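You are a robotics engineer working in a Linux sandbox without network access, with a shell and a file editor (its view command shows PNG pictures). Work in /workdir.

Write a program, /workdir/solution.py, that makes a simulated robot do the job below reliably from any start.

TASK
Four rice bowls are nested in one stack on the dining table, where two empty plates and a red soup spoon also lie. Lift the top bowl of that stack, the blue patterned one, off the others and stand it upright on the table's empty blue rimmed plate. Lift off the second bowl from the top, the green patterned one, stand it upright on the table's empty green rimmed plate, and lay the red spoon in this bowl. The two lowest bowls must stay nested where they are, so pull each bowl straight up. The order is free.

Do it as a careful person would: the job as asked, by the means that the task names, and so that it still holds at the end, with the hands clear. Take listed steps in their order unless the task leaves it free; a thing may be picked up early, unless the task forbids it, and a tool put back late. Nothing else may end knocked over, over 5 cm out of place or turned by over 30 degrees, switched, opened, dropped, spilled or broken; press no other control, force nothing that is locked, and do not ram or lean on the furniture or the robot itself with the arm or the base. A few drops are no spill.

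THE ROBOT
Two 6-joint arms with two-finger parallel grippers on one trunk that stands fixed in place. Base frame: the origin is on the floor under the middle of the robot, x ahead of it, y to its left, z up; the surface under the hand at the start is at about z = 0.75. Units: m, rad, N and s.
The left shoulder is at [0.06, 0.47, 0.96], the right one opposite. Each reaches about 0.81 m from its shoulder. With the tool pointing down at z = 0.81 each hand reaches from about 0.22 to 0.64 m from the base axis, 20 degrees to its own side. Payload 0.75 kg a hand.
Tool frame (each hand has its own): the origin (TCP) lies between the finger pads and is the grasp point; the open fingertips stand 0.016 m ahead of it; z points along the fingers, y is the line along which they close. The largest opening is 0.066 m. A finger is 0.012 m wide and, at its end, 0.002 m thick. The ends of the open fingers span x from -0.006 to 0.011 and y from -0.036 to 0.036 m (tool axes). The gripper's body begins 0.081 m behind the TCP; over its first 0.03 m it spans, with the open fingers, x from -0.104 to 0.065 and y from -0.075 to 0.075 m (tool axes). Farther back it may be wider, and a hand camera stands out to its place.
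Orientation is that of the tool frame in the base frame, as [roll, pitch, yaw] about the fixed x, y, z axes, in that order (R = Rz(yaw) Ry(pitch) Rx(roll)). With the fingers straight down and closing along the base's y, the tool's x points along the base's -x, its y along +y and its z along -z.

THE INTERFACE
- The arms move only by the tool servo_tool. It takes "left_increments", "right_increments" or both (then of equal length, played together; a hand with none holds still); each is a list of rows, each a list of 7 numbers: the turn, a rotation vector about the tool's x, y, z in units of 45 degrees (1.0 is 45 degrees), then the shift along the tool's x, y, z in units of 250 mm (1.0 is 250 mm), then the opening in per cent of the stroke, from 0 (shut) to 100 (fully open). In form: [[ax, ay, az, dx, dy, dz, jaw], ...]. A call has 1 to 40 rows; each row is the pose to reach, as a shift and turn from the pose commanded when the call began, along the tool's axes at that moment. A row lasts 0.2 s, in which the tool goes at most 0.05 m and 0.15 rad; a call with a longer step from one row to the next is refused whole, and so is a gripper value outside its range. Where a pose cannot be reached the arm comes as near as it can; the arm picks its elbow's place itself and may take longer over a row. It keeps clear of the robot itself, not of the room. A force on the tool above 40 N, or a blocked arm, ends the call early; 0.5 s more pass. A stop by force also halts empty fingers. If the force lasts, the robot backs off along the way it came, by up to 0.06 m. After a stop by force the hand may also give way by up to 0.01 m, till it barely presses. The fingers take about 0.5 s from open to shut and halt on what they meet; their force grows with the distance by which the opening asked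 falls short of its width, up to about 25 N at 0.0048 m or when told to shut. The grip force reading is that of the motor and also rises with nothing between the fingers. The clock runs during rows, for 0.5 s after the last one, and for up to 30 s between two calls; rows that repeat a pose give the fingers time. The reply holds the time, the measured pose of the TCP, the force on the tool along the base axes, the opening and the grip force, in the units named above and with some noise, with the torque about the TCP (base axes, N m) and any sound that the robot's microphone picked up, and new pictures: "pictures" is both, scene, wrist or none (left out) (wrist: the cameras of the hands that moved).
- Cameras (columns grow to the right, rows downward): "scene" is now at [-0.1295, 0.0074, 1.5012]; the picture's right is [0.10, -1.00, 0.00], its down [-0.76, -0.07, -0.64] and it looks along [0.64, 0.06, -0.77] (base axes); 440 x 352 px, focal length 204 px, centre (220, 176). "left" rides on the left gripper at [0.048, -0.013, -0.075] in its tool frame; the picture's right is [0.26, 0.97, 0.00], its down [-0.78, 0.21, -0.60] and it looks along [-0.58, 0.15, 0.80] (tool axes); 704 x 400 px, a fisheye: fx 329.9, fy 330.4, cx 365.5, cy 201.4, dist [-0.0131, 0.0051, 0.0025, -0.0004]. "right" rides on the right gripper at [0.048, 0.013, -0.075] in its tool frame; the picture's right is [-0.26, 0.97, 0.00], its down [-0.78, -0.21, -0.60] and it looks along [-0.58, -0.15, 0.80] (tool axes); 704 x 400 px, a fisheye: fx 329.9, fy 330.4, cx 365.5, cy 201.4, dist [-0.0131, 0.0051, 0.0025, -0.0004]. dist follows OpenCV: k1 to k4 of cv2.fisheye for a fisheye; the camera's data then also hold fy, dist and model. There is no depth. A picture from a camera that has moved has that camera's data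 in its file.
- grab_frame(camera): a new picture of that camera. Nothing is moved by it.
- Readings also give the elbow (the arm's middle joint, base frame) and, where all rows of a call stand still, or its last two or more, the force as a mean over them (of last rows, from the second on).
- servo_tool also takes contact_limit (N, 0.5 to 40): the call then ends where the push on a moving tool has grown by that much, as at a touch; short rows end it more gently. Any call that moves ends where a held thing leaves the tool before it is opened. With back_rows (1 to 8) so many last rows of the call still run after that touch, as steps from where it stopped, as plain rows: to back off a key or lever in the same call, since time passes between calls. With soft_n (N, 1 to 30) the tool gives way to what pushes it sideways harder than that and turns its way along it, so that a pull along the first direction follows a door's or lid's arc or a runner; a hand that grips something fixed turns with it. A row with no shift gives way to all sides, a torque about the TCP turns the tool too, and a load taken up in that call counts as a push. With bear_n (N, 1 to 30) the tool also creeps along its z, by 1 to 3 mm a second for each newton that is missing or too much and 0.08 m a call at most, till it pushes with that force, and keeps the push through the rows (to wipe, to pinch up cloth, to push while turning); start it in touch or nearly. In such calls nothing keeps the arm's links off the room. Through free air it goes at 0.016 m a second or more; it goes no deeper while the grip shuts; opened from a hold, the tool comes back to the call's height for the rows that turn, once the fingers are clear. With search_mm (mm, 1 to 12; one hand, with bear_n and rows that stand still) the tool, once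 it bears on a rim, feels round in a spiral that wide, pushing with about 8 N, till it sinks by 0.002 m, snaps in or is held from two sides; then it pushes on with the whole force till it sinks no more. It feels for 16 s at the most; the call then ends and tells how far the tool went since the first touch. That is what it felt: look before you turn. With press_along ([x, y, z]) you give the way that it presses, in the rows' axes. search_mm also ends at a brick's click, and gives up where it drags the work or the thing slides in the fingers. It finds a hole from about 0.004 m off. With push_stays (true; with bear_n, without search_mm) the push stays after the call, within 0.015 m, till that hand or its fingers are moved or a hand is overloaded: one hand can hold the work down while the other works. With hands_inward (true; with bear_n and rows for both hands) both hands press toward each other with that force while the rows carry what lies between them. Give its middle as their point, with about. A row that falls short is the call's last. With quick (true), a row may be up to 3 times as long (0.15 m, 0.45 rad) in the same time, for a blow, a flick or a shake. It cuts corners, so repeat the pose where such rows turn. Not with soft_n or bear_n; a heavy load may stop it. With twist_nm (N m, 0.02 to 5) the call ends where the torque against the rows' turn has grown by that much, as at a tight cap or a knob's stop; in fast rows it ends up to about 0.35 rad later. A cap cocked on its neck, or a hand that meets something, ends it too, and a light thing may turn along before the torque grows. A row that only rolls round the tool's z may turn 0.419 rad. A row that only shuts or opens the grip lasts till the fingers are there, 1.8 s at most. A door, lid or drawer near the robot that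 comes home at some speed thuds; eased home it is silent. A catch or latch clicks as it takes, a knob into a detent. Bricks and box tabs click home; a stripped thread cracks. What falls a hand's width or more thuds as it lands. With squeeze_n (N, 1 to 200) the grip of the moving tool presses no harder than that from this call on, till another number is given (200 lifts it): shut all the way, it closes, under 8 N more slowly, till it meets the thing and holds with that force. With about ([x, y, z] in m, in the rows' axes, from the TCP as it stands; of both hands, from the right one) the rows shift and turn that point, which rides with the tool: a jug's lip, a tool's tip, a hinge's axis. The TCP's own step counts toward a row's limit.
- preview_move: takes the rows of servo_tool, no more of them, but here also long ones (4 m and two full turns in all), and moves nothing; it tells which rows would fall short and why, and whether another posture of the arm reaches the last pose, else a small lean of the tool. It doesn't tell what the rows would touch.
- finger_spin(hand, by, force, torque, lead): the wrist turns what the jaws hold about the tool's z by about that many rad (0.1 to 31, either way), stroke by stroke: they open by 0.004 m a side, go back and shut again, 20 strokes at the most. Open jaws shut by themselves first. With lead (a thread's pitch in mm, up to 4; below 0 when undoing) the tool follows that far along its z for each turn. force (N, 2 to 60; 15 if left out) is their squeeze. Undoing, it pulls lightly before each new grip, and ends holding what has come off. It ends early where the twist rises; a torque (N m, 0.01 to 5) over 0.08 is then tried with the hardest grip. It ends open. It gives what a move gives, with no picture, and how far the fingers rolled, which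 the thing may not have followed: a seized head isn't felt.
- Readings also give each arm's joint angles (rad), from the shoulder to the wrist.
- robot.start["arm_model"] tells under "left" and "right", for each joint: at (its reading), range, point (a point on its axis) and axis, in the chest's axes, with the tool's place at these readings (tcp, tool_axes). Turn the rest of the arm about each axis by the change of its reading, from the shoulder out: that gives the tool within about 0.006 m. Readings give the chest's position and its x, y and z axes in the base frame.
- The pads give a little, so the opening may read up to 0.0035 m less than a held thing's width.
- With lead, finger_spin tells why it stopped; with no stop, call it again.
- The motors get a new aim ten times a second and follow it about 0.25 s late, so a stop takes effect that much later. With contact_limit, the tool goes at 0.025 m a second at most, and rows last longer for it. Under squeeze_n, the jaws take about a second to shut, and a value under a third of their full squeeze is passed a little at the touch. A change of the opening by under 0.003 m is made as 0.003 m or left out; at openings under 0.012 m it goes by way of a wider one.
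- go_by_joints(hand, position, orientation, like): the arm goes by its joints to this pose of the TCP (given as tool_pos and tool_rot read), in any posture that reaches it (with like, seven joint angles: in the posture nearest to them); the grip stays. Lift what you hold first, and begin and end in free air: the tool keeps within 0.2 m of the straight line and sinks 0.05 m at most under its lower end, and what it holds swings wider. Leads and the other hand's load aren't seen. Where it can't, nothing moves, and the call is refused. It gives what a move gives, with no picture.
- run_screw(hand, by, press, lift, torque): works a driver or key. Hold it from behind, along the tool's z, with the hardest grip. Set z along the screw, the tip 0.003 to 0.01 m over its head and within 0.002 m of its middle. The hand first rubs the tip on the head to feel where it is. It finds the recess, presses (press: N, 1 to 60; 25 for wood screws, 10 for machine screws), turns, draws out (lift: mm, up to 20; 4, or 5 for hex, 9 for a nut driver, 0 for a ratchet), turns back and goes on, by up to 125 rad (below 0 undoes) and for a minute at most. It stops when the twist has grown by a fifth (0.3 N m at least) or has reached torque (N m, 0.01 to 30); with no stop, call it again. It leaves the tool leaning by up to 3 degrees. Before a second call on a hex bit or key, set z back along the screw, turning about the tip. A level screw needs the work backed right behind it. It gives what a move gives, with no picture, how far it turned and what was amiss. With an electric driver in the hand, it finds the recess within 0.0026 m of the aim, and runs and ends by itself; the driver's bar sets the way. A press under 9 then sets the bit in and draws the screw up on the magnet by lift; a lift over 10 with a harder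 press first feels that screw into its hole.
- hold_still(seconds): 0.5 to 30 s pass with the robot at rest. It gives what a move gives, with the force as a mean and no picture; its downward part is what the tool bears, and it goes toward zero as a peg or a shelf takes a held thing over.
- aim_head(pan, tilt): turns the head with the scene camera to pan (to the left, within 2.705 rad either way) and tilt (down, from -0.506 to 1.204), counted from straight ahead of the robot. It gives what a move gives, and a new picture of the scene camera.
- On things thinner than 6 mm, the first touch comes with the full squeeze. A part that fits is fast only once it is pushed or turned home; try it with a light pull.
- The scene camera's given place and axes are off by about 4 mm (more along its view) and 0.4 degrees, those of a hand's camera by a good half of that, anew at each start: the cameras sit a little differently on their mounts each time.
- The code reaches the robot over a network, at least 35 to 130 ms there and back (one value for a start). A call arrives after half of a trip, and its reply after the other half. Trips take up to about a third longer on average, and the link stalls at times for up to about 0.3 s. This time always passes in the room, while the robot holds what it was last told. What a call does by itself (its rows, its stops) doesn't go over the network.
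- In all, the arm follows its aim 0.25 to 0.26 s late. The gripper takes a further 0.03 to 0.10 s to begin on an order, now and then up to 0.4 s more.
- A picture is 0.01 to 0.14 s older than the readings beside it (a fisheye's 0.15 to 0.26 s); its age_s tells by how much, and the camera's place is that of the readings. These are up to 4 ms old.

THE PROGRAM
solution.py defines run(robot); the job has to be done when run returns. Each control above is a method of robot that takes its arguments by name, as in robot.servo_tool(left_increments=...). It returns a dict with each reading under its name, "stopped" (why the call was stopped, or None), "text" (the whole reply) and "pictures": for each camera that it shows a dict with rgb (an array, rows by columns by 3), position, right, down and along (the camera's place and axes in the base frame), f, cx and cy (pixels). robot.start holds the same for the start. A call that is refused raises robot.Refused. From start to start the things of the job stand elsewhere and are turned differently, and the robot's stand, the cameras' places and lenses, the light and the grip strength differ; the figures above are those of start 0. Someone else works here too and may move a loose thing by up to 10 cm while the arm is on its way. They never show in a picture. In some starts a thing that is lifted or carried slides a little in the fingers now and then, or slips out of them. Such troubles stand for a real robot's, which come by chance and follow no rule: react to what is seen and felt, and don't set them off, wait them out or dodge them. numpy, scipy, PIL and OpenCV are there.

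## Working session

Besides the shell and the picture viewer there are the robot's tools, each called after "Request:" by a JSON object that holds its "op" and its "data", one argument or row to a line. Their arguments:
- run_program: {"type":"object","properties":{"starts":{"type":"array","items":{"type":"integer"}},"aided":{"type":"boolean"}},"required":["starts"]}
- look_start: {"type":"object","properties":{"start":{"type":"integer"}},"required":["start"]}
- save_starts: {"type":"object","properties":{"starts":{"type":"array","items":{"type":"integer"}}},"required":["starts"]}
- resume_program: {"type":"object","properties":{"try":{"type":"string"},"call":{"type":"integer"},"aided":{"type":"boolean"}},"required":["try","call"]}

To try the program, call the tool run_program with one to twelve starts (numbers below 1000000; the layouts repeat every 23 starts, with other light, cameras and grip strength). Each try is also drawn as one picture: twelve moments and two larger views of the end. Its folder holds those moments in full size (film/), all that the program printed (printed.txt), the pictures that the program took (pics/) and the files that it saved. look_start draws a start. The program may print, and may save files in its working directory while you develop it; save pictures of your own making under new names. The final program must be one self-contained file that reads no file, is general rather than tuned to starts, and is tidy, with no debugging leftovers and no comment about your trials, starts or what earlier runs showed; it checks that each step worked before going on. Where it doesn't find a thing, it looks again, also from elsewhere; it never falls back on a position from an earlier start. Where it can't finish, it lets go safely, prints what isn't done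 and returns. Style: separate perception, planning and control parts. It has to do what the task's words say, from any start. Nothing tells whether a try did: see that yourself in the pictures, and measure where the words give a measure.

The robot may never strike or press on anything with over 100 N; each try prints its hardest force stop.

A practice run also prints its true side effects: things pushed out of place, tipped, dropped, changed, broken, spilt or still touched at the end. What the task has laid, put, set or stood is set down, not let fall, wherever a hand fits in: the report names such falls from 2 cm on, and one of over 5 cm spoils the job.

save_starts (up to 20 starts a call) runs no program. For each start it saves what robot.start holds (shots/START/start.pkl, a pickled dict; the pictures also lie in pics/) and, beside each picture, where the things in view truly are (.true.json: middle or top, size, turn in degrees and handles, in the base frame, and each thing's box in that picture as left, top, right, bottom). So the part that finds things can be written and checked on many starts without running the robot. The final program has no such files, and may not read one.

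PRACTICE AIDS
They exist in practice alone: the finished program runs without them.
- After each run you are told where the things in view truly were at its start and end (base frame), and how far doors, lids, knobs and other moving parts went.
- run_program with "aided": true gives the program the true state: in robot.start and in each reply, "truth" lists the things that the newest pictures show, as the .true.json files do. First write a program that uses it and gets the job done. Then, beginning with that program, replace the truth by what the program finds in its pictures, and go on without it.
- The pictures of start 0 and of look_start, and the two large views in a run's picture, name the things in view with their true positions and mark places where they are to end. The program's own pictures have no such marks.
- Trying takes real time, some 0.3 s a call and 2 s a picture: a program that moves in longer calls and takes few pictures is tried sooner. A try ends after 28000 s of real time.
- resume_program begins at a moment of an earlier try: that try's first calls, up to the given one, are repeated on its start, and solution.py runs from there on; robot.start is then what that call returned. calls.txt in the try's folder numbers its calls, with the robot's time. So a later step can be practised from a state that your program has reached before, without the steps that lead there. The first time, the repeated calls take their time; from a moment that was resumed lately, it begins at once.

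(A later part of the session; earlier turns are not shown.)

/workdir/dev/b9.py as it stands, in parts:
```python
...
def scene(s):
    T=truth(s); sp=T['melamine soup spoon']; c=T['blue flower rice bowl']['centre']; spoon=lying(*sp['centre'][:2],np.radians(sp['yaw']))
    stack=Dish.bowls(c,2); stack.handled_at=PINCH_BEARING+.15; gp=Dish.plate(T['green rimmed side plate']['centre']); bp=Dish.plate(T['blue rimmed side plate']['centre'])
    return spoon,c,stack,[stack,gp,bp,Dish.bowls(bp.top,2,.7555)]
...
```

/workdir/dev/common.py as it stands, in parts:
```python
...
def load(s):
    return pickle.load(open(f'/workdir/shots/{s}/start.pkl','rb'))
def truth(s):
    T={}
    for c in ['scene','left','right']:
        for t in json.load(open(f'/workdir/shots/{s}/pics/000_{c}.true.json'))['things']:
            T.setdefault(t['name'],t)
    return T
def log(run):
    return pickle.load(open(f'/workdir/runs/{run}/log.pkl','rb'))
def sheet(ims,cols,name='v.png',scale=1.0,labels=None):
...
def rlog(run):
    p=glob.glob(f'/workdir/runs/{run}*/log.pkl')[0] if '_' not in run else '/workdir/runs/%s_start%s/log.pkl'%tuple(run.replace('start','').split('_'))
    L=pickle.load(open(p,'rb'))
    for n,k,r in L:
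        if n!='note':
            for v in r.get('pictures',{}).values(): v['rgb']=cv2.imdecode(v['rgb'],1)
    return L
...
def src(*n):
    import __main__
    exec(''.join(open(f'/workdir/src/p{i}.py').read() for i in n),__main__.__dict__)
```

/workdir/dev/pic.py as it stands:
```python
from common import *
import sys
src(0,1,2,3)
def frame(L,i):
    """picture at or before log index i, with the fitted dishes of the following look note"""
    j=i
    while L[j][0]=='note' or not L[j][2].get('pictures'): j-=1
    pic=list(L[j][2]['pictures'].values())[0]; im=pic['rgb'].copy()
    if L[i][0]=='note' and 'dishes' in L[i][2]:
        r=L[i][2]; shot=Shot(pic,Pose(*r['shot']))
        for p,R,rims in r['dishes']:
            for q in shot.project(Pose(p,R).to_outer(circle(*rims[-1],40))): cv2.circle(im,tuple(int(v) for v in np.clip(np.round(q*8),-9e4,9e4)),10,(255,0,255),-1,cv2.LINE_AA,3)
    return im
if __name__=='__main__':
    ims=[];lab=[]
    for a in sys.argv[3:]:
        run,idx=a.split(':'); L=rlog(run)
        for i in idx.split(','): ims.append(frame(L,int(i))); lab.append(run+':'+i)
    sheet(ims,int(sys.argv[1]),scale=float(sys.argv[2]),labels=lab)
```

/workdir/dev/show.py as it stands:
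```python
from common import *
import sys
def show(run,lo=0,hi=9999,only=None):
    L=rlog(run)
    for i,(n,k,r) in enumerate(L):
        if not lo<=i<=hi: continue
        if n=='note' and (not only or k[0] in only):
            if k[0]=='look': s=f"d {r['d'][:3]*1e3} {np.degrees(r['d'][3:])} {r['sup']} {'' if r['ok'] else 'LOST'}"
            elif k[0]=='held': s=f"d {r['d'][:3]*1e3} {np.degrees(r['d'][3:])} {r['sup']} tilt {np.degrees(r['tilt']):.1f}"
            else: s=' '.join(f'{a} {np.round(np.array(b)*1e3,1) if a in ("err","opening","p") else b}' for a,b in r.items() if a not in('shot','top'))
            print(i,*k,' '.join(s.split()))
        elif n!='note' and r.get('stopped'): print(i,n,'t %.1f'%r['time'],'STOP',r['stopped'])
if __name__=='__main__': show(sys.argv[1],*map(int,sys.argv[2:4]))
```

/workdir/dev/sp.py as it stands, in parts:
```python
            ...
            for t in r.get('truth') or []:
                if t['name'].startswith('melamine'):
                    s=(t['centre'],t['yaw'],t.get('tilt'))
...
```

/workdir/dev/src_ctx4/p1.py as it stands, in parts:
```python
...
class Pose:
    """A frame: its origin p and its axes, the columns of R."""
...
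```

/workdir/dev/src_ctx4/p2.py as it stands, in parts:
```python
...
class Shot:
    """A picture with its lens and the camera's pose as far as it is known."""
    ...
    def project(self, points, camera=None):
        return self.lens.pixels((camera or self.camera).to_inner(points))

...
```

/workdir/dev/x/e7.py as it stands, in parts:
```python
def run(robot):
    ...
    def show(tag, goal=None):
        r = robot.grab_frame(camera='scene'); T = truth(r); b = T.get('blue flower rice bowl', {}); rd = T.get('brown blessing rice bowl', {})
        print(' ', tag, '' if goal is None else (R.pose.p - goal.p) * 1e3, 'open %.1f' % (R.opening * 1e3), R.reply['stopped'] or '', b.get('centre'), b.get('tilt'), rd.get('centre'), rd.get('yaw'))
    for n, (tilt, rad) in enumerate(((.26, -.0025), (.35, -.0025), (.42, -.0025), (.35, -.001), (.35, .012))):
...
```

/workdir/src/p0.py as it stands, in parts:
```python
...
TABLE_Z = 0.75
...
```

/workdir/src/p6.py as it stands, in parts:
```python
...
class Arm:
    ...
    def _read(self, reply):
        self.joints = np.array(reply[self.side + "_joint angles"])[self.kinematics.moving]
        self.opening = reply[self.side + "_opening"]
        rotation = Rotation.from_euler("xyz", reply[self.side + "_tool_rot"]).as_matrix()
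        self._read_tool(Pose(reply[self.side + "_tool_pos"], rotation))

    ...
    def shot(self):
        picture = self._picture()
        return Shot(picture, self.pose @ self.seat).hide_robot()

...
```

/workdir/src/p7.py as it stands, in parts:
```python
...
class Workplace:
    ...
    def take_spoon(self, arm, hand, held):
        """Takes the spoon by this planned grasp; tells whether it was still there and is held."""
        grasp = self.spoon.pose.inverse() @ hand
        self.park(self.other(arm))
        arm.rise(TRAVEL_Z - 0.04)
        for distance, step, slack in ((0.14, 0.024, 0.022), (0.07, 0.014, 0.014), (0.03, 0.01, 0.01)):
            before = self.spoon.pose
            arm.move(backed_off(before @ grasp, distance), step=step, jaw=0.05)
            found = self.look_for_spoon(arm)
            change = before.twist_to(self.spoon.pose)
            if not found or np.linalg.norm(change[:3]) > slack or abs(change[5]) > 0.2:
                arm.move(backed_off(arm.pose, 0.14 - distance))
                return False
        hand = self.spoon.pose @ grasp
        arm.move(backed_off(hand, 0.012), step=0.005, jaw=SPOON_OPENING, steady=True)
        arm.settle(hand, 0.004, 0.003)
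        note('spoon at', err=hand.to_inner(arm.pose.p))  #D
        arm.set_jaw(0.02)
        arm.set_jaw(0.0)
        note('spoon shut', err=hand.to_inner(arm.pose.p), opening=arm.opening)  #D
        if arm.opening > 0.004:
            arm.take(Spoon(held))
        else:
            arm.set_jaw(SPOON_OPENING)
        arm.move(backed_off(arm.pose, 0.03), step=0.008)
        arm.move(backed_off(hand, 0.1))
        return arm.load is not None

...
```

```bash
cd /workdir/dev; python3 show.py 032_12 165 400 | cut -c1-200
```

```text
167 look left d [-1. 2.3 -2. ] [ 0.7 0.2 -0.3] [(63, 94), (94, 98), (36, 50), (48, 67)]
170 look left d [-1.2 0.7 0.3] [ 0.1 -0. -0.3] [(59, 91), (74, 81), (31, 35), (0, 33)]
173 look left d [-0.8 1.4 -0.5] [ 0.3 0.2 -0.1] [(57, 82), (67, 73), (27, 27), (0, 7)]
175 pinch err [-0.8 -0.6 0.1]
178 shut err [-1.3 -0.2 -1.4] opening 2.7
180 carry yaw 0
183 look left d [ 1.9 -0.7 4. ] [-0.3 -0.5 0.1] [(16, 24), (29, 29), (0, 0), (0, 0)]
186 set err [ 1.7 -1.6 3. ]
193 look left d [-0.7 -3.5 -1.8] [-0.7 -0.7 -1.7] [(37, 52), (84, 85), (6, 13), (66, 108), (78, 84)]
194 rests sup (78, 84) err [ 1.9 0.8 41.7]
197 look left d [-0.6 -0.5 -0.1] [ 0.4 0.3 -0.1] [(32, 38), (91, 91), (0, 8), (39, 53), (63, 69)]
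198 red area area 1644
203 look right d [4.3 0.7 2.1] [ 0.4 -1. -0.2] [(0, 0), (0, 0), (7, 94), (96, 103), (0, 0)]
207 look right d [0. 0. 0.] [0. 0. 0.] [(0, 0), (0, 0), (1, 14), (17, 109), (0, 0)]
208 search 
211 look right d [ -0.6 0.8 -11.8] [-1.2 0.6 0.8] [(0, 0), (0, 0), (4, 49), (115, 134), (0, 0)]
214 look right d [-0.3 1.6 6.8] [ 0.7 -0.8 0.7] [(0, 0), (0, 0), (0, 11), (113, 132), (0, 0)]
217 look right d [ 0.7 0.3 13.2] [ 0.4 -1. 0.1] [(0, 0), (0, 0), (0, 0), (113, 113), (0, 0)]
220 look right d [1. 0.1 8.3] [ 0.1 -0.6 -0.1] [(0, 0), (0, 0), (0, 0), (102, 102), (0, 0)]
223 look right d [ 1. -0. 6.] [ 0.1 -0.4 -0.1] [(0, 0), (0, 0), (0, 0), (101, 101), (0, 0)]
226 pinch err [-0.4 0.7 -0. ]
229 shut err [-0.9 0.9 -1.7] opening 0.0
234 look right d [ -0.3 1.1 -17.9] [-0.2 1.3 -0.2] [(0, 0), (0, 0), (0, 10), (98, 112), (0, 0)]
237 look right d [-0.2 -0.3 5.8] [ 0. -0.3 0.2] [(0, 0), (0, 0), (0, 0), (112, 112), (0, 0)]
240 look right d [1. 0.3 7.3] [ 0.1 -0.5 -0.1] [(0, 0), (0, 0), (0, 0), (102, 102), (0, 0)]
243 look right d [ 1.4 -0. 6.5] [ 0.1 -0.5 -0.1] [(0, 0), (0, 0), (0, 0), (99, 100), (0, 0)]
247 pinch err [ 0.4 0. -1.8]
250 shut err [-1.5 -0.5 -8.2] opening 0.0
255 look right d [ -1.3 -3.3 -20.6] [-0.5 2. -0.4] [(0, 0), (0, 0), (0, 0), (100, 108), (0, 0)]
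258 look right d [ 1.3 -1. 7.6] [ 0.2 -0.6 -0.3] [(0, 0), (0, 0), (0, 0), (100, 107), (0, 0)]
261 look right d [1.1 0.1 6.9] [ 0. -0.5 -0. ] [(0, 0), (0, 0), (0, 0), (95, 103), (0, 0)]
264 look right d [0.9 0.3 5. ] [ 0.1 -0.3 -0. ] [(0, 0), (0, 0), (0, 0), (78, 92), (0, 0)]
266 pinch err [-1.6 0.6 -0.6]
269 shut err [ 0.3 0.6 -1.5] opening 0.0
274 look right d [ -2.7 0.3 -15.7] [-0.3 1.7 -0.2] [(0, 0), (0, 0), (0, 0), (101, 114), (0, 0)]
277 look right d [ 1.3 -0.2 5.7] [ 0.2 -0.6 -0.1] [(0, 0), (0, 0), (0, 0), (103, 110), (0, 0)]
280 look right d [1. 0.4 6.6] [ 0.1 -0.6 -0.1] [(0, 0), (0, 0), (0, 0), (93, 102), (0, 0)]
283 look right d [0.6 0. 3.5] [ 0. -0.2 -0.1] [(0, 0), (0, 0), (0, 0), (86, 99), (0, 0)]
285 pinch err [-2.1 1. 0.2]
288 shut err [-1.6 1.2 -0.1] opening 0.0
293 look right d [0. 0. 0.] [0. 0. 0.] [(0, 0), (0, 0), (3, 48), (30, 117), (0, 0)]
294 search 
297 look right d [0. 0. 0.] [0. 0. 0.] [(0, 0), (0, 0), (5, 50), (25, 143), (0, 0)]
```

```bash
cd /workdir/dev; python3 - <<'E'
from common import *
L=rlog('032_12')
np.set_printoptions(precision=3)
for i,(n,k,r) in enumerate(L):
    if n=='note' and k[0]=='look' and (i<100 and i%1==0 or 160<i<230 or i>100):
        if len(r['pos'])>3 and i<230: print(i,k[1],r['sup'][2:4],r['pos'][2],r['pos'][3],np.round(np.degrees(r['offset']),1))
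E
python3 pic.py 2 0.9 032_12:193,203,207,211,223,237
```

```text
63 right [(83, 87), (49, 50)] [ 0.488 -0.139  0.77 ] [ 0.492 -0.138  0.812] [ 1.3 -0.1 -0.5 -1.5  2.9 -0.8]
67 right [(66, 67), (30, 30)] [ 0.488 -0.139  0.77 ] [ 0.493 -0.137  0.812] [ 1.4  0.2 -0.7 -2.2  2.4 -0.8]
70 right [(49, 50), (42, 42)] [ 0.488 -0.139  0.77 ] [ 0.494 -0.137  0.812] [ 1.4  0.1 -0.7 -2.3  2.6 -0.6]
73 right [(54, 56), (29, 31)] [ 0.488 -0.139  0.77 ] [ 0.495 -0.137  0.812] [ 1.4  0.1 -0.8 -2.4  2.7 -0.3]
76 right [(60, 67), (13, 15)] [ 0.488 -0.139  0.77 ] [ 0.495 -0.137  0.812] [ 1.5  0.1 -0.8 -2.6  2.8 -0.2]
86 right [(40, 40), (0, 0)] [ 0.488 -0.138  0.77 ] [ 0.495 -0.137  0.812] [ 1.4 -0.  -0.8 -2.6  2.9 -0.2]
96 right [(86, 88), (53, 54)] [ 0.488 -0.137  0.77 ] [ 0.496 -0.135  0.823] [ 1.6  0.1 -0.9 -1.7  2.9 -0.4]
99 right [(86, 88), (55, 57)] [ 0.488 -0.137  0.77 ] [ 0.495 -0.135  0.823] [ 1.7  0.2 -1.  -1.7  3.  -0.4]
103 right [(60, 67), (70, 70)] [ 0.487 -0.138  0.77 ] [ 0.495 -0.136  0.823] [ 1.6  0.5 -1.  -1.9  2.3 -0.7]
109 left [(0, 0), (0, 0)] [ 0.487 -0.138  0.77 ] [ 0.495 -0.136  0.823] [ 1.8  0.2 -0.5 -4.1  2.4  1.4]
113 left [(0, 0), (0, 0)] [ 0.487 -0.138  0.77 ] [ 0.495 -0.136  0.823] [ 1.9  0.3 -0.5 -4.1  2.4  1.4]
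117 left [(0, 0), (0, 0)] [ 0.487 -0.138  0.77 ] [ 0.495 -0.136  0.823] [ 1.9  0.2 -0.4 -4.2  2.5  1.4]
129 left [(66, 66), (39, 67)] [ 0.488 -0.137  0.77 ] [ 0.495 -0.138  0.823] [ 1.9 -0.6  0.6 -4.3  2.9  1.2]
132 left [(54, 55), (26, 32)] [ 0.487 -0.139  0.77 ] [ 0.495 -0.139  0.823] [ 1.8 -0.5  1.  -4.6  2.8  1.7]
141 left [(74, 138), (85, 98)] [ 0.487 -0.138  0.77 ] [ 0.615 -0.208  0.823] [ 1.6 -0.3  0.7 -3.7  1.1  1. ]
145 left [(33, 94), (61, 69)] [ 0.487 -0.138  0.77 ] [ 0.613 -0.208  0.823] [ 1.7 -0.5  1.  -4.3  1.2  1.4]
148 left [(50, 86), (62, 75)] [ 0.568 -0.221  0.77 ] [ 0.611 -0.206  0.823] [ 1.7 -0.9  1.2 -4.   0.8  1.3]
151 left [(4, 46), (0, 20)] [ 0.568 -0.221  0.77 ] [ 0.611 -0.206  0.823] [ 1.8 -0.7  1.2 -3.9  1.   0.9]
154 left [(39, 39), (0, 17)] [ 0.563 -0.219  0.77 ] [ 0.606 -0.203  0.823] [ 1.7 -0.7  1.  -3.8  1.   1.1]
164 left [(38, 71), (54, 67)] [ 0.55  -0.203  0.77 ] [ 0.614 -0.212  0.823] [ 1.7 -0.2  0.4 -3.8  1.6  1.3]
167 left [(36, 50), (48, 67)] [ 0.555 -0.21   0.77 ] [ 0.58  -0.169  0.823] [ 1.7 -0.1  0.4 -4.2  2.1  1.3]
170 left [(31, 35), (0, 33)] [ 0.563 -0.218  0.77 ] [ 0.58  -0.169  0.823] [ 1.8 -0.3  0.7 -4.2  2.1  1.1]
173 left [(27, 27), (0, 7)] [ 0.566 -0.225  0.77 ] [ 0.584 -0.176  0.823] [ 1.8 -0.3  0.8 -4.4  2.4  1.1]
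183 left [(0, 0), (0, 0)] [ 0.566 -0.225  0.77 ] [ 0.584 -0.176  0.823] [ 1.7 -0.8  0.7 -4.4  2.4  1.1]
193 left [(6, 13), (66, 108)] [ 0.566 -0.225  0.77 ] [ 0.586 -0.171  0.823] [ 2.1 -0.9  1.3 -4.2  0.9 -0.2]
197 left [(0, 8), (39, 53)] [ 0.566 -0.225  0.77 ] [ 0.588 -0.174  0.823] [ 2.3 -0.7  0.9 -4.3  1.5 -0.2]
203 right [(7, 94), (96, 103)] [ 0.566 -0.225  0.77 ] [ 0.666 -0.27   0.823] [ 1.5  0.6 -1.5 -1.8  1.6 -0.9]
207 right [(1, 14), (17, 109)] [ 0.566 -0.225  0.77 ] [ 0.666 -0.27   0.823] [ 1.5  0.6 -1.5 -1.8  1.6 -0.9]
211 right [(4, 49), (115, 134)] [ 0.566 -0.225  0.77 ] [ 0.673 -0.299  0.823] [ 2.   1.4 -0.9 -2.8  1.1 -1.4]
214 right [(0, 11), (113, 132)] [ 0.566 -0.225  0.77 ] [ 0.677 -0.301  0.823] [ 1.9  0.6 -0.6 -2.1  1.  -2.4]
217 right [(0, 0), (113, 113)] [ 0.566 -0.225  0.77 ] [ 0.684 -0.3    0.823] [ 1.8 -0.8 -0.3 -1.8  1.1 -2.5]
220 right [(0, 0), (102, 102)] [ 0.566 -0.225  0.77 ] [ 0.687 -0.298  0.823] [ 1.8 -1.5 -0.4 -1.8  1.3 -2.4]
223 right [(0, 0), (101, 101)] [ 0.566 -0.225  0.77 ] [ 0.688 -0.298  0.823] [ 1.8 -2.  -0.6 -1.8  1.5 -2.2]
```

View /workdir/dev/v.png

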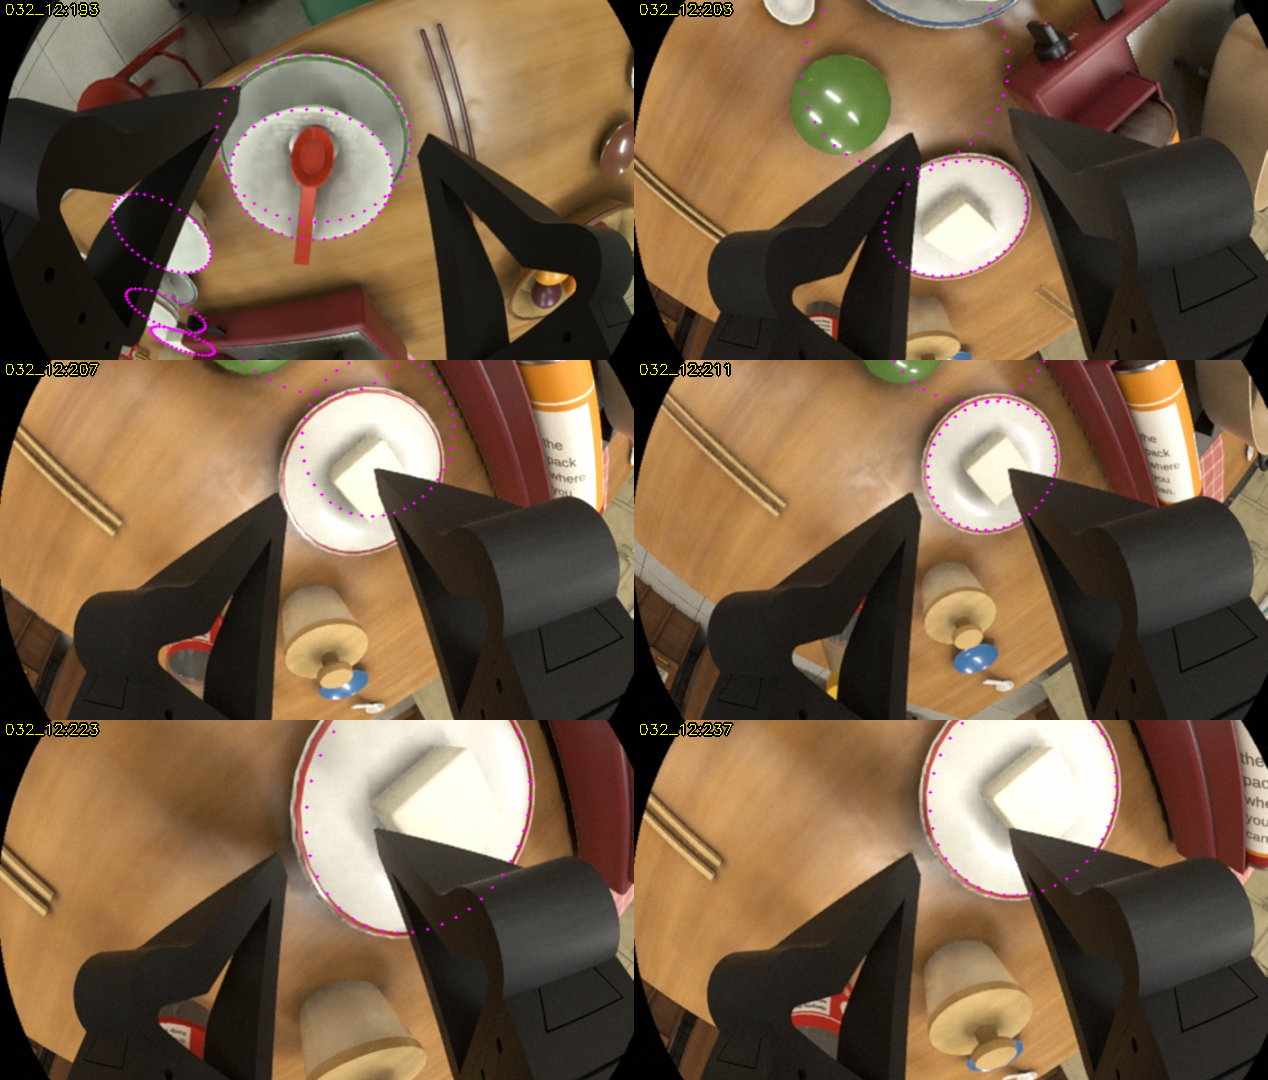

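```bash
cd /workdir/dev; cat > s1.py <<'E'
from common import *
import sys,os
from scipy.spatial.transform import Rotation as Ro
np.set_printoptions(precision=3)
for d in sorted(glob.glob('/workdir/runs/0*/log.pkl')):
    run=d.split('/')[-2].replace('start','')
    if run<sys.argv[1]: continue
    L=pickle.load(open(d,'rb')); side=None
    for i,(n,k,r) in enumerate(L):
        if n=='note' and k[0]=='plan': side=k[1]
        if n=='note' and k[0]=='spoon' and r.get('q'): sp=(r['p'],r['yaw'])
        if n=='note' and k[0]=='spoon shut' and side:
            rep=L[i-1][2]; R=Ro.from_euler('xyz',rep[side+'_tool_rot']).as_matrix()
            t=[(x['tilt']) for x in rep.get('truth',[]) if x['name'].startswith('melamine')]
            print(run,i,side[0],'ytilt %.0f lean %.0f'%(np.degrees(np.arcsin(abs(R[2,1]))),np.degrees(np.arccos(-R[2,2]))),'open %.1f'%(r['opening']*1e3),'err',np.round(r['err']*1e3,1),'at',sp[0][:2],sp[1],t)
E
python3 s1.py 015
python3 - <<'E'
from common import *
for s in range(23):
    T=truth(s); sp=T['melamine soup spoon']; b=T['brown blessing rice bowl']['centre']; st=T.get('cassette stove',{})
    print(s,b[:2],'stove',np.round(np.subtract(st.get('centre',[0,0,0])[:2],b[:2]),3).tolist(),st.get('yaw'),'spoon rel',np.round(np.subtract(sp['centre'][:2],b[:2]),3).tolist(),sp['yaw'])
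E
python3 pic.py 2 0.9 032_18:107,116,135,139
```

```text
023_0 154 l ytilt 17 lean 17 open 10.1 err [-0.9  3.3 -2.8] at [0.571 0.136] -92 [1]
024_14 136 l ytilt 4 lean 28 open 11.2 err [-1.4  0.1 -0.6] at [0.559 0.011] 101 [1]
024_19 104 r ytilt 2 lean 29 open 10.7 err [-0.3  0.6 -0.1] at [ 0.538 -0.002] 41 [0]
024_7 123 r ytilt 10 lean 36 open 10.8 err [-1.   1.5  0.6] at [ 0.55  -0.021] -102 [0]
032_11 110 l ytilt 26 lean 26 open 1.9 err [0.1 3.6 0.3] at [0.511 0.081] 76 [69]
032_12 124 l ytilt 5 lean 30 open 10.9 err [-0.7 -0.3 -0.1] at [0.588 0.198] -27 [1]
032_15 111 l ytilt 8 lean 30 open 10.7 err [-2.5 -1.4  0.7] at [0.623 0.209] 25 [1]
032_16 110 l ytilt 11 lean 28 open 10.8 err [-2.3 -0.7 -0.1] at [0.529 0.076] -82 [1]
032_17 111 l ytilt 5 lean 23 open 10.7 err [-2.4  0.7 -0.4] at [ 0.492 -0.013] -59 [0]
032_18 282 r ytilt 2 lean 47 open 10.7 err [-2.3 -2.2 -0.2] at [ 0.527 -0.138] -95 [0]
032_18 312 r ytilt 4 lean 42 open 10.7 err [-2.1 -1.1 -0.1] at [ 0.501 -0.193] -109 [0]
032_20 124 l ytilt 12 lean 18 open 11.0 err [-3.1  0.8 -1. ] at [0.486 0.04 ] 90 [0]
032_21 135 l ytilt 22 lean 22 open 10.9 err [-0.9  2.5  1.2] at [0.547 0.192] 80 [10]
0 [0.42, 0.01] stove [-0.42, -0.01] None spoon rel [0.151, 0.13] -90.0
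1 [0.47, 0.06] stove [-0.47, -0.06] None spoon rel [0.124, 0.014] 174.0
2 [0.42, 0.01] stove [-0.42, -0.01] None spoon rel [0.122, 0.048] -87.0
3 [0.37, 0.01] stove [-0.37, -0.01] None spoon rel [0.141, 0.1] 106.0
4 [0.42, 0.01] stove [-0.42, -0.01] None spoon rel [0.141, 0.131] -56.0
5 [0.42, 0.01] stove [-0.42, -0.01] None spoon rel [0.115, 0.002] -106.0
6 [0.42, 0.06] stove [-0.42, -0.06] None spoon rel [0.133, 0.156] 126.0
7 [0.42, 0.01] stove [-0.42, -0.01] None spoon rel [0.139, -0.037] -103.0
8 [0.42, 0.01] stove [-0.42, -0.01] None spoon rel [0.114, 0.074] -102.0
9 [0.42, 0.06] stove [-0.42, -0.06] None spoon rel [0.114, -0.012] -114.0
10 [0.42, 0.06] stove [-0.42, -0.06] None spoon rel [0.119, 0.181] 93.0
11 [0.37, 0.01] stove [-0.37, -0.01] None spoon rel [0.142, 0.07] 75.0
12 [0.42, 0.01] stove [-0.42, -0.01] None spoon rel [0.176, 0.191] -27.0
13 [0.47, 0.06] stove [-0.47, -0.06] None spoon rel [0.139, 0.061] 84.0
14 [0.42, 0.06] stove [-0.42, -0.06] None spoon rel [0.146, -0.039] 102.0
15 [0.47, 0.01] stove [-0.47, -0.01] None spoon rel [0.16, 0.209] 23.0
16 [0.42, 0.01] stove [-0.42, -0.01] None spoon rel [0.11, 0.073] -81.0
17 [0.37, 0.01] stove [0.33, -0.03] -90.0 spoon rel [0.127, -0.02] -58.0
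18 [0.37, 0.01] stove [-0.37, -0.01] None spoon rel [0.119, -0.068] -95.0
19 [0.42, 0.01] stove [-0.42, -0.01] None spoon rel [0.124, -0.018] 39.0
20 [0.37, 0.01] stove [0.33, -0.03] -90.0 spoon rel [0.165, 0.064] 89.0
21 [0.42, 0.01] stove [-0.42, -0.01] None spoon rel [0.15, 0.116] 81.0
22 [0.37, -0.04] stove [0.33, -0.03] -90.0 spoon rel [0.133, -0.019] -12.0
```

View /workdir/dev/v.png

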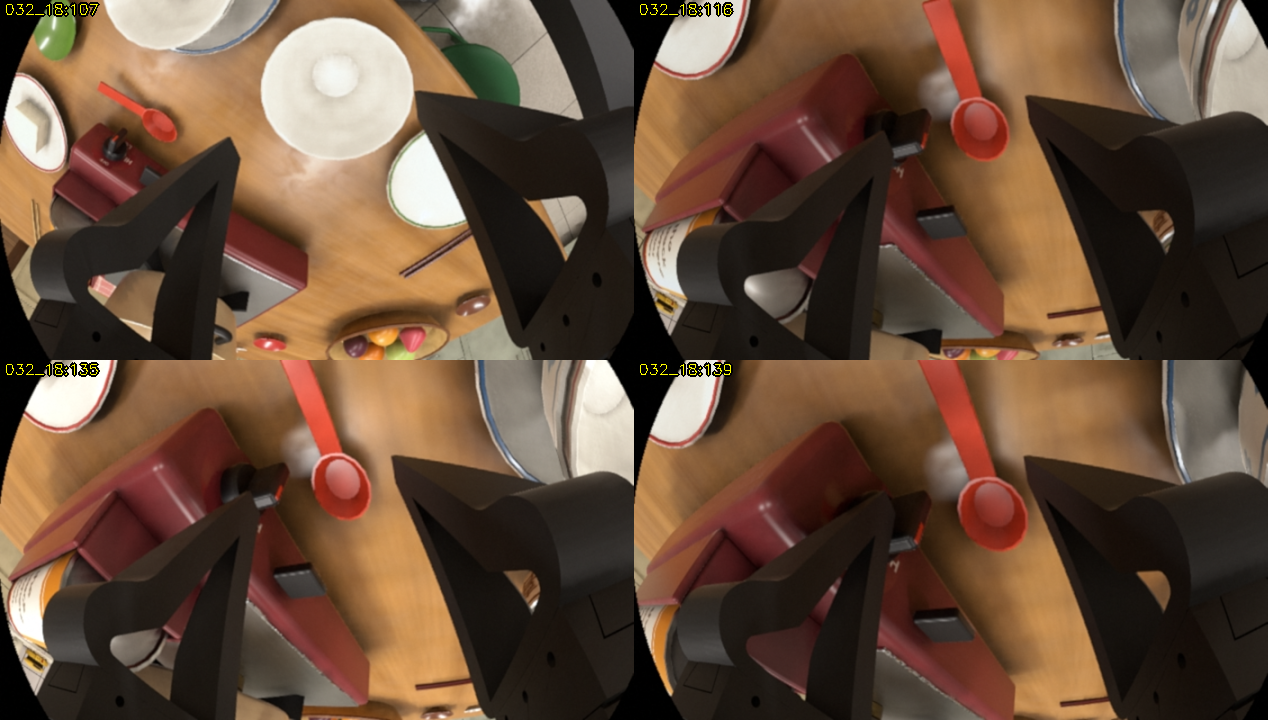

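```bash
cd /workdir/dev; cat > s2.py <<'E'
from common import *
import sys
src(0,1,2,3)
def box(lo,hi):
    c=np.array(list(itertools.product(*zip(lo,hi))))
    return [np.linspace(a,b,14) for a,b in itertools.combinations(c,2) if np.sum(a!=b)==1]
BOX=[((0,-0.165,0.008),(0.26,0.165,0.075)),((-0.02,-0.138,0.022),(0,-0.102,0.058)),((-0.018,-0.072,0.045),(0,-0.052,0.06)),((-0.005,0.02,0.155),(0.04,0.06,0.172))]
ims=[];lab=[]
for a in sys.argv[1:]:
    run,idx=a.split(':'); L=rlog(run)
    for i in map(int,idx.split(',')):
        while not(L[i][0]=='note' and L[i][1][0]=='look'): i-=1
        r=L[i][2]; rep=L[i-1][2]; pic=list(rep['pictures'].values())[0]; shot=Shot(pic,Pose(*r['shot']))
        b0=[t for t in L[0][2]['truth'] if t['name'].startswith('brown bless')][0]['centre']
        pl=[t for t in L[0][2]['truth'] if 'side plate' in t['name']]
        off=np.mean([min((p[:2]-t['centre'][:2] for p in r['pos'][1:3]),key=np.linalg.norm) for t in pl],axis=0)
        o=np.array([b0[0]+0.2+off[0],b0[1]-0.03+off[1],TABLE_Z])
        im=cv2.resize(pic['rgb'],None,fx=1.5,fy=1.5,interpolation=cv2.INTER_CUBIC); im=(255*(im/255)**0.7).astype(np.uint8)
        for lo,hi in BOX:
            for e in box(lo,hi): cv2.polylines(im,[np.round((shot.project(e+o)+.5)*1.5*8).astype(np.int32)],False,(0,255,255),1,cv2.LINE_AA,3)
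        ims.append(im); lab.append(f'{run}:{i} {np.round(off*1e3)}')
sheet(ims,2,labels=lab,scale=0.75)
E
python3 s2.py 032_18:107,112 032_11:100,125 032_17:103 032_20:108
```

```text
(no output)
```

View /workdir/dev/v.png

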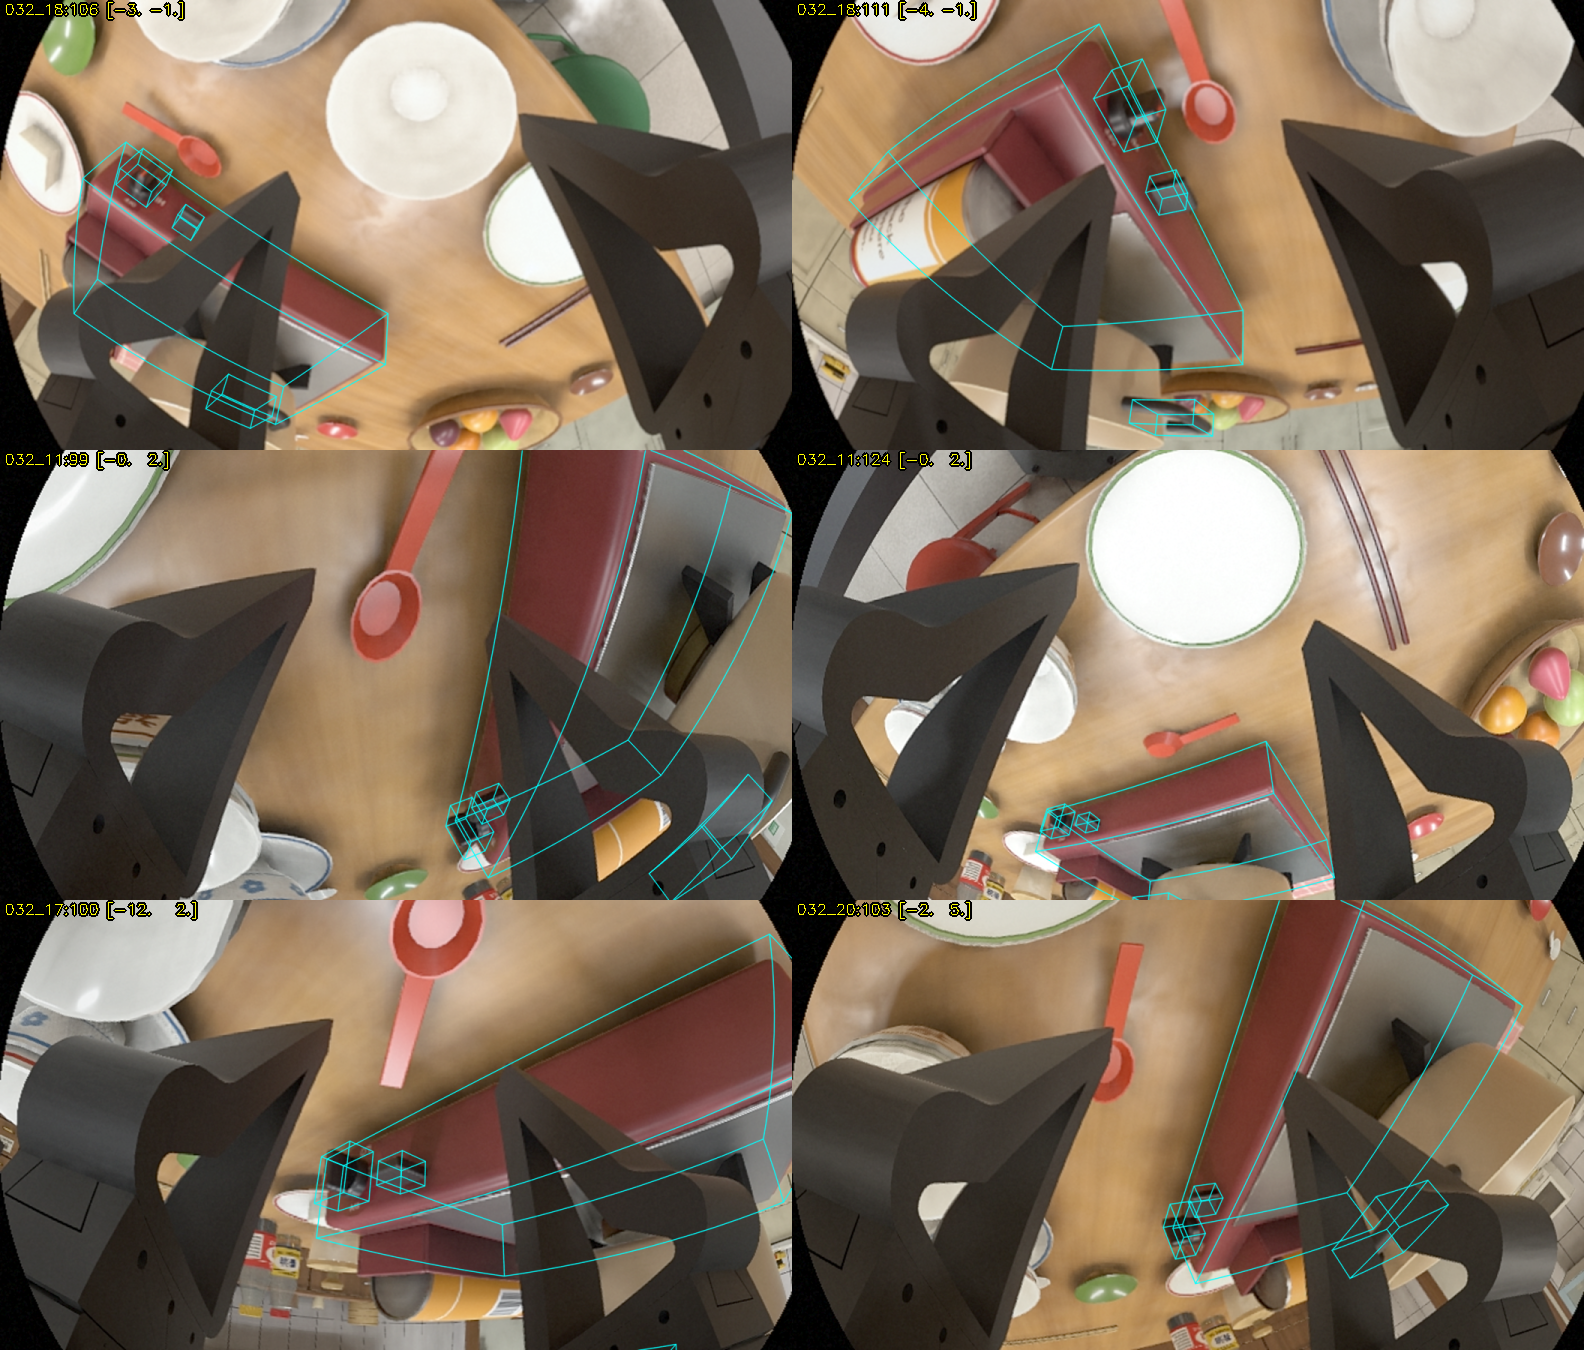

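```bash
cd /workdir/dev; cat > r10.py <<'E'
from common import *
import sys
np.set_printoptions(precision=3)
def track(run,names,tol=0.003):
    L=rlog(run); last={}; lastnote=None
    for i,(n,k,r) in enumerate(L):
        if n=='note':
            if k[0] not in('look','survey','rims'): lastnote=(i,k[0])
            continue
        for t in (r.get('truth') or []):
            if any(t['name'].startswith(x) for x in names):
                cur=(np.array(t['centre']),t['yaw'],t['tilt']); l=last.get(t['name'])
                if l is None or np.linalg.norm(cur[0]-l[0])>tol or abs(cur[2]-l[2])>3:
                    print(run,i,t['name'][:12],*cur,'after',lastnote); last[t['name']]=cur
if __name__=='__main__': track(sys.argv[1],sys.argv[2].split(','))
E
python3 r10.py 032_18 blue | tail -14; python3 show.py 032_18 313 380 | cut -c1-170
python3 - <<'E'
from common import *
ims=[]
for run in ['032_11','032_12','032_15','032_16','032_17','032_21']:
    L=rlog(run); r=[r for n,k,r in L if n=='aim_head'][0]; ims.append(r['pictures']['scene']['rgb'][100:210,140:310])
sheet(ims,3,scale=3)
E
```

```text
032_18 0 blue flower  [0.37 0.01 0.81] 89.0 0 after None
032_18 0 blue rimmed  [ 0.365 -0.155  0.761] 90.0 0 after None
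032_18 38 blue flower  [0.369 0.004 0.826] 90.0 2 after (37, 'shut')
032_18 40 blue flower  [ 0.363 -0.16   0.815] 90.0 1 after (39, 'carry')
032_18 43 blue flower  [ 0.364 -0.158  0.792] 89.0 2 after (39, 'carry')
032_18 44 blue flower  [ 0.369 -0.153  0.784] 90.0 1 after (39, 'carry')
032_18 354 blue flower  [ 0.37  -0.157  0.784] 89.0 1 after (352, 'pinch')
032_18 358 blue flower  [ 0.365 -0.128  0.784] 84.0 0 after (357, 'carry')
032_18 394 blue flower  [ 0.362 -0.129  0.804] 88.0 3 after (393, 'shut')
032_18 396 blue flower  [ 0.36  -0.155  0.811] 88.0 2 after (395, 'carry')
032_18 399 blue flower  [ 0.359 -0.158  0.791] 88.0 3 after (395, 'carry')
032_18 400 blue flower  [ 0.363 -0.155  0.784] 88.0 2 after (395, 'carry')
317 look right d [ 3.1 -3.9 0.5] [-1.3 -1.4 0.7] [(0, 0), (0, 0), (36, 57), (0, 0), (20, 21)]
320 look right d [ 1.2 0. -1.8] [ 0. -0.2 0. ] [(0, 0), (0, 0), (27, 39), (0, 0), (30, 42)]
322 lay err [3.8 1.7 4.9]
329 look right d [-1.6 3.8 -1.7] [ 1.3 1.7 -0.8] [(139, 139), (45, 45), (109, 117), (26, 26), (34, 94)]
330 search 
333 look right d [-0.5 0.6 0.9] [0.1 0.2 0.2] [(148, 148), (48, 48), (115, 119), (51, 51), (79, 81)]
336 look right d [ 0.3 -0.6 -0.2] [-0.2 0.2 -0.1] [(161, 161), (43, 43), (111, 111), (33, 33), (67, 91)]
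337 red area area 652
340 look right d [-2.6 -0.6 0.8] [-0.2 0.1 0.3] [(33, 33), (52, 52), (0, 0), (59, 59), (0, 0)]
343 look right d [-0.5 -0.2 0.1] [-0.1 -0.1 0.1] [(33, 33), (40, 40), (0, 0), (52, 52), (0, 0)]
346 look right d [ 0. -0.1 -0. ] [-0.1 -0. 0.1] [(31, 31), (34, 35), (0, 0), (51, 51), (0, 0)]
349 look right d [ 0.1 0.1 -0. ] [-0. 0. 0.] [(26, 26), (34, 34), (0, 0), (50, 50), (0, 0)]
352 pinch err [-1.5 0.1 -0.6]
355 shut err [-1.7 0.6 -1. ] opening 3.0
357 carry yaw -1
360 look right d [0.4 0.9 0.6] [ 0. 0. -0.2] [(34, 34), (67, 68), (3, 3), (0, 4), (24, 24)]
363 set err [1. 1.8 7.7]
371 look right d [ 1.6 2.7 -2.5] [-0. -0.1 0.2] [(128, 128), (23, 31), (35, 35), (75, 75), (56, 65)]
372 rests sup (128, 128) err [0. 0. 0.]
375 look right d [-2.3 -1.2 1.5] [ 0. 0.2 -0. ] [(66, 66), (95, 97), (65, 66), (81, 81), (0, 0)]
376 rests sup (81, 81) err [-0.4 28. 41.7]
379 look right d [ 0.5 -1.6 1.4] [-0.1 -0.2 0. ] [(48, 48), (71, 71), (0, 0), (41, 42), (0, 0)]
```

View /workdir/dev/v.png

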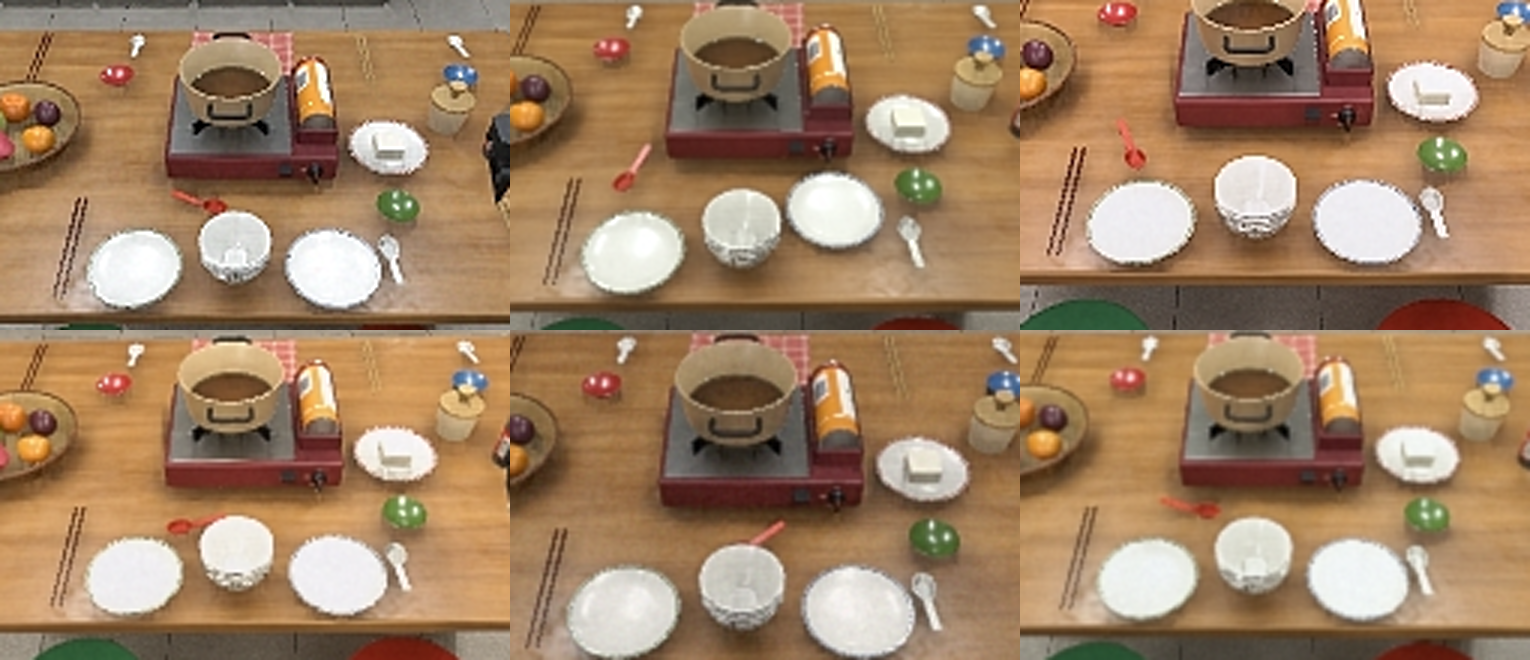

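```bash
cd /workdir/dev; python3 r10.py 032_18 "red bless" | tail -9; cat > r11.py <<'E'
from common import *
import sys
np.set_printoptions(precision=3)
for run in sys.argv[1:]:
    L=rlog(run)
    for i,(n,k,r) in enumerate(L):
        if n=='note' and k[0]=='carry':
            out=[]
            for j in (i-1,i+1):
                rep=L[j][2]
                if L[j][0]=='note': continue
                t=[t for t in rep.get('truth',[]) if 'rice bowl' in t['name']]
                if t:
                    t=max(t,key=lambda t:t['tilt']); out.append((t['name'][:4],t['tilt'],t['foot_top_z']))
            print(run,i,out)
E
python3 r11.py 032_11 032_12 032_15 032_16 032_17 032_18 032_20 032_21
```

```text
032_18 38 red blessing [0.369 0.007 0.8  ] 90.0 0 after (37, 'shut')
032_18 71 red blessing [0.366 0.    0.814] 90.0 3 after (70, 'shut')
032_18 73 red blessing [ 0.369 -0.159  0.857] 89.0 1 after (72, 'carry')
032_18 76 red blessing [ 0.37  -0.157  0.799] 89.0 3 after (72, 'carry')
032_18 77 red blessing [ 0.371 -0.155  0.794] 89.0 0 after (72, 'carry')
032_18 356 red blessing [ 0.369 -0.162  0.802] 89.0 8 after (355, 'shut')
032_18 358 red blessing [0.364 0.003 0.831] 89.0 6 after (357, 'carry')
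032_18 361 red blessing [0.365 0.004 0.792] 89.0 5 after (357, 'carry')
032_18 362 red blessing [0.367 0.007 0.789] 89.0 0 after (357, 'carry')
032_11 39 [('blue', 3, [0.79, 0.855]), ('blue', 1, [0.787, 0.847])]
032_11 72 [('red ', 3, [0.78, 0.845]), ('red ', 1, [0.827, 0.886])]
032_11 155 [('gree', 2, [0.77, 0.833]), ('gree', 1, [0.786, 0.845])]
032_11 213 [('red ', 3, [0.778, 0.843]), ('red ', 3, [0.81, 0.875])]
032_12 50 [('blue', 3, [0.791, 0.855]), ('blue', 6, [0.766, 0.84])]
032_12 83 [('red ', 3, [0.78, 0.844]), ('red ', 4, [0.813, 0.881])]
032_12 180 [('gree', 3, [0.769, 0.834]), ('gree', 2, [0.786, 0.847])]
032_15 39 [('blue', 4, [0.789, 0.855]), ('blue', 2, [0.78, 0.842])]
032_15 73 [('red ', 3, [0.777, 0.842]), ('red ', 1, [0.824, 0.885])]
032_15 149 [('gree', 3, [0.766, 0.831]), ('gree', 2, [0.782, 0.844])]
032_15 188 [('red ', 3, [0.777, 0.841]), ('red ', 2, [0.814, 0.877])]
032_16 39 [('blue', 3, [0.791, 0.856]), ('blue', 1, [0.786, 0.846])]
032_16 72 [('red ', 2, [0.78, 0.844]), ('red ', 1, [0.829, 0.888])]
032_16 147 [('gree', 3, [0.77, 0.835]), ('gree', 2, [0.785, 0.846])]
032_16 186 [('red ', 2, [0.78, 0.843]), ('red ', 3, [0.81, 0.875])]
032_17 40 [('blue', 3, [0.788, 0.852]), ('blue', 1, [0.784, 0.845])]
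032_17 73 [('red ', 3, [0.778, 0.843]), ('red ', 1, [0.827, 0.887])]
032_17 149 [('gree', 3, [0.77, 0.834]), ('gree', 2, [0.787, 0.847])]
032_17 188 [('red ', 3, [0.779, 0.843]), ('red ', 3, [0.811, 0.875])]
032_18 39 [('blue', 2, [0.796, 0.857]), ('blue', 1, [0.785, 0.844])]
032_18 72 [('red ', 3, [0.781, 0.846]), ('red ', 1, [0.827, 0.887])]
032_18 240 [('gree', 3, [0.772, 0.837]), ('gree', 2, [0.784, 0.846])]
032_18 357 [('red ', 8, [0.763, 0.841]), ('red ', 6, [0.795, 0.868])]
032_18 395 [('blue', 3, [0.772, 0.835]), ('blue', 2, [0.78, 0.842])]
032_20 39 [('blue', 2, [0.793, 0.856]), ('blue', 6, [0.769, 0.841])]
032_20 72 [('red ', 3, [0.78, 0.844]), ('red ', 7, [0.809, 0.884])]
032_20 162 [('gree', 4, [0.767, 0.833]), ('blue', 0, [0.755, 0.812])]
032_20 204 [('gree', 3, [0.769, 0.834]), ('gree', 3, [0.777, 0.843])]
032_20 243 [('red ', 3, [0.781, 0.845]), ('red ', 3, [0.811, 0.877])]
032_21 39 [('blue', 4, [0.787, 0.853]), ('blue', 2, [0.783, 0.844])]
032_21 73 [('red ', 3, [0.776, 0.842]), ('red ', 1, [0.824, 0.884])]
032_21 172 [('gree', 3, [0.769, 0.834]), ('gree', 2, [0.785, 0.846])]
032_21 211 [('red ', 3, [0.777, 0.842]), ('red ', 3, [0.813, 0.879])]
```

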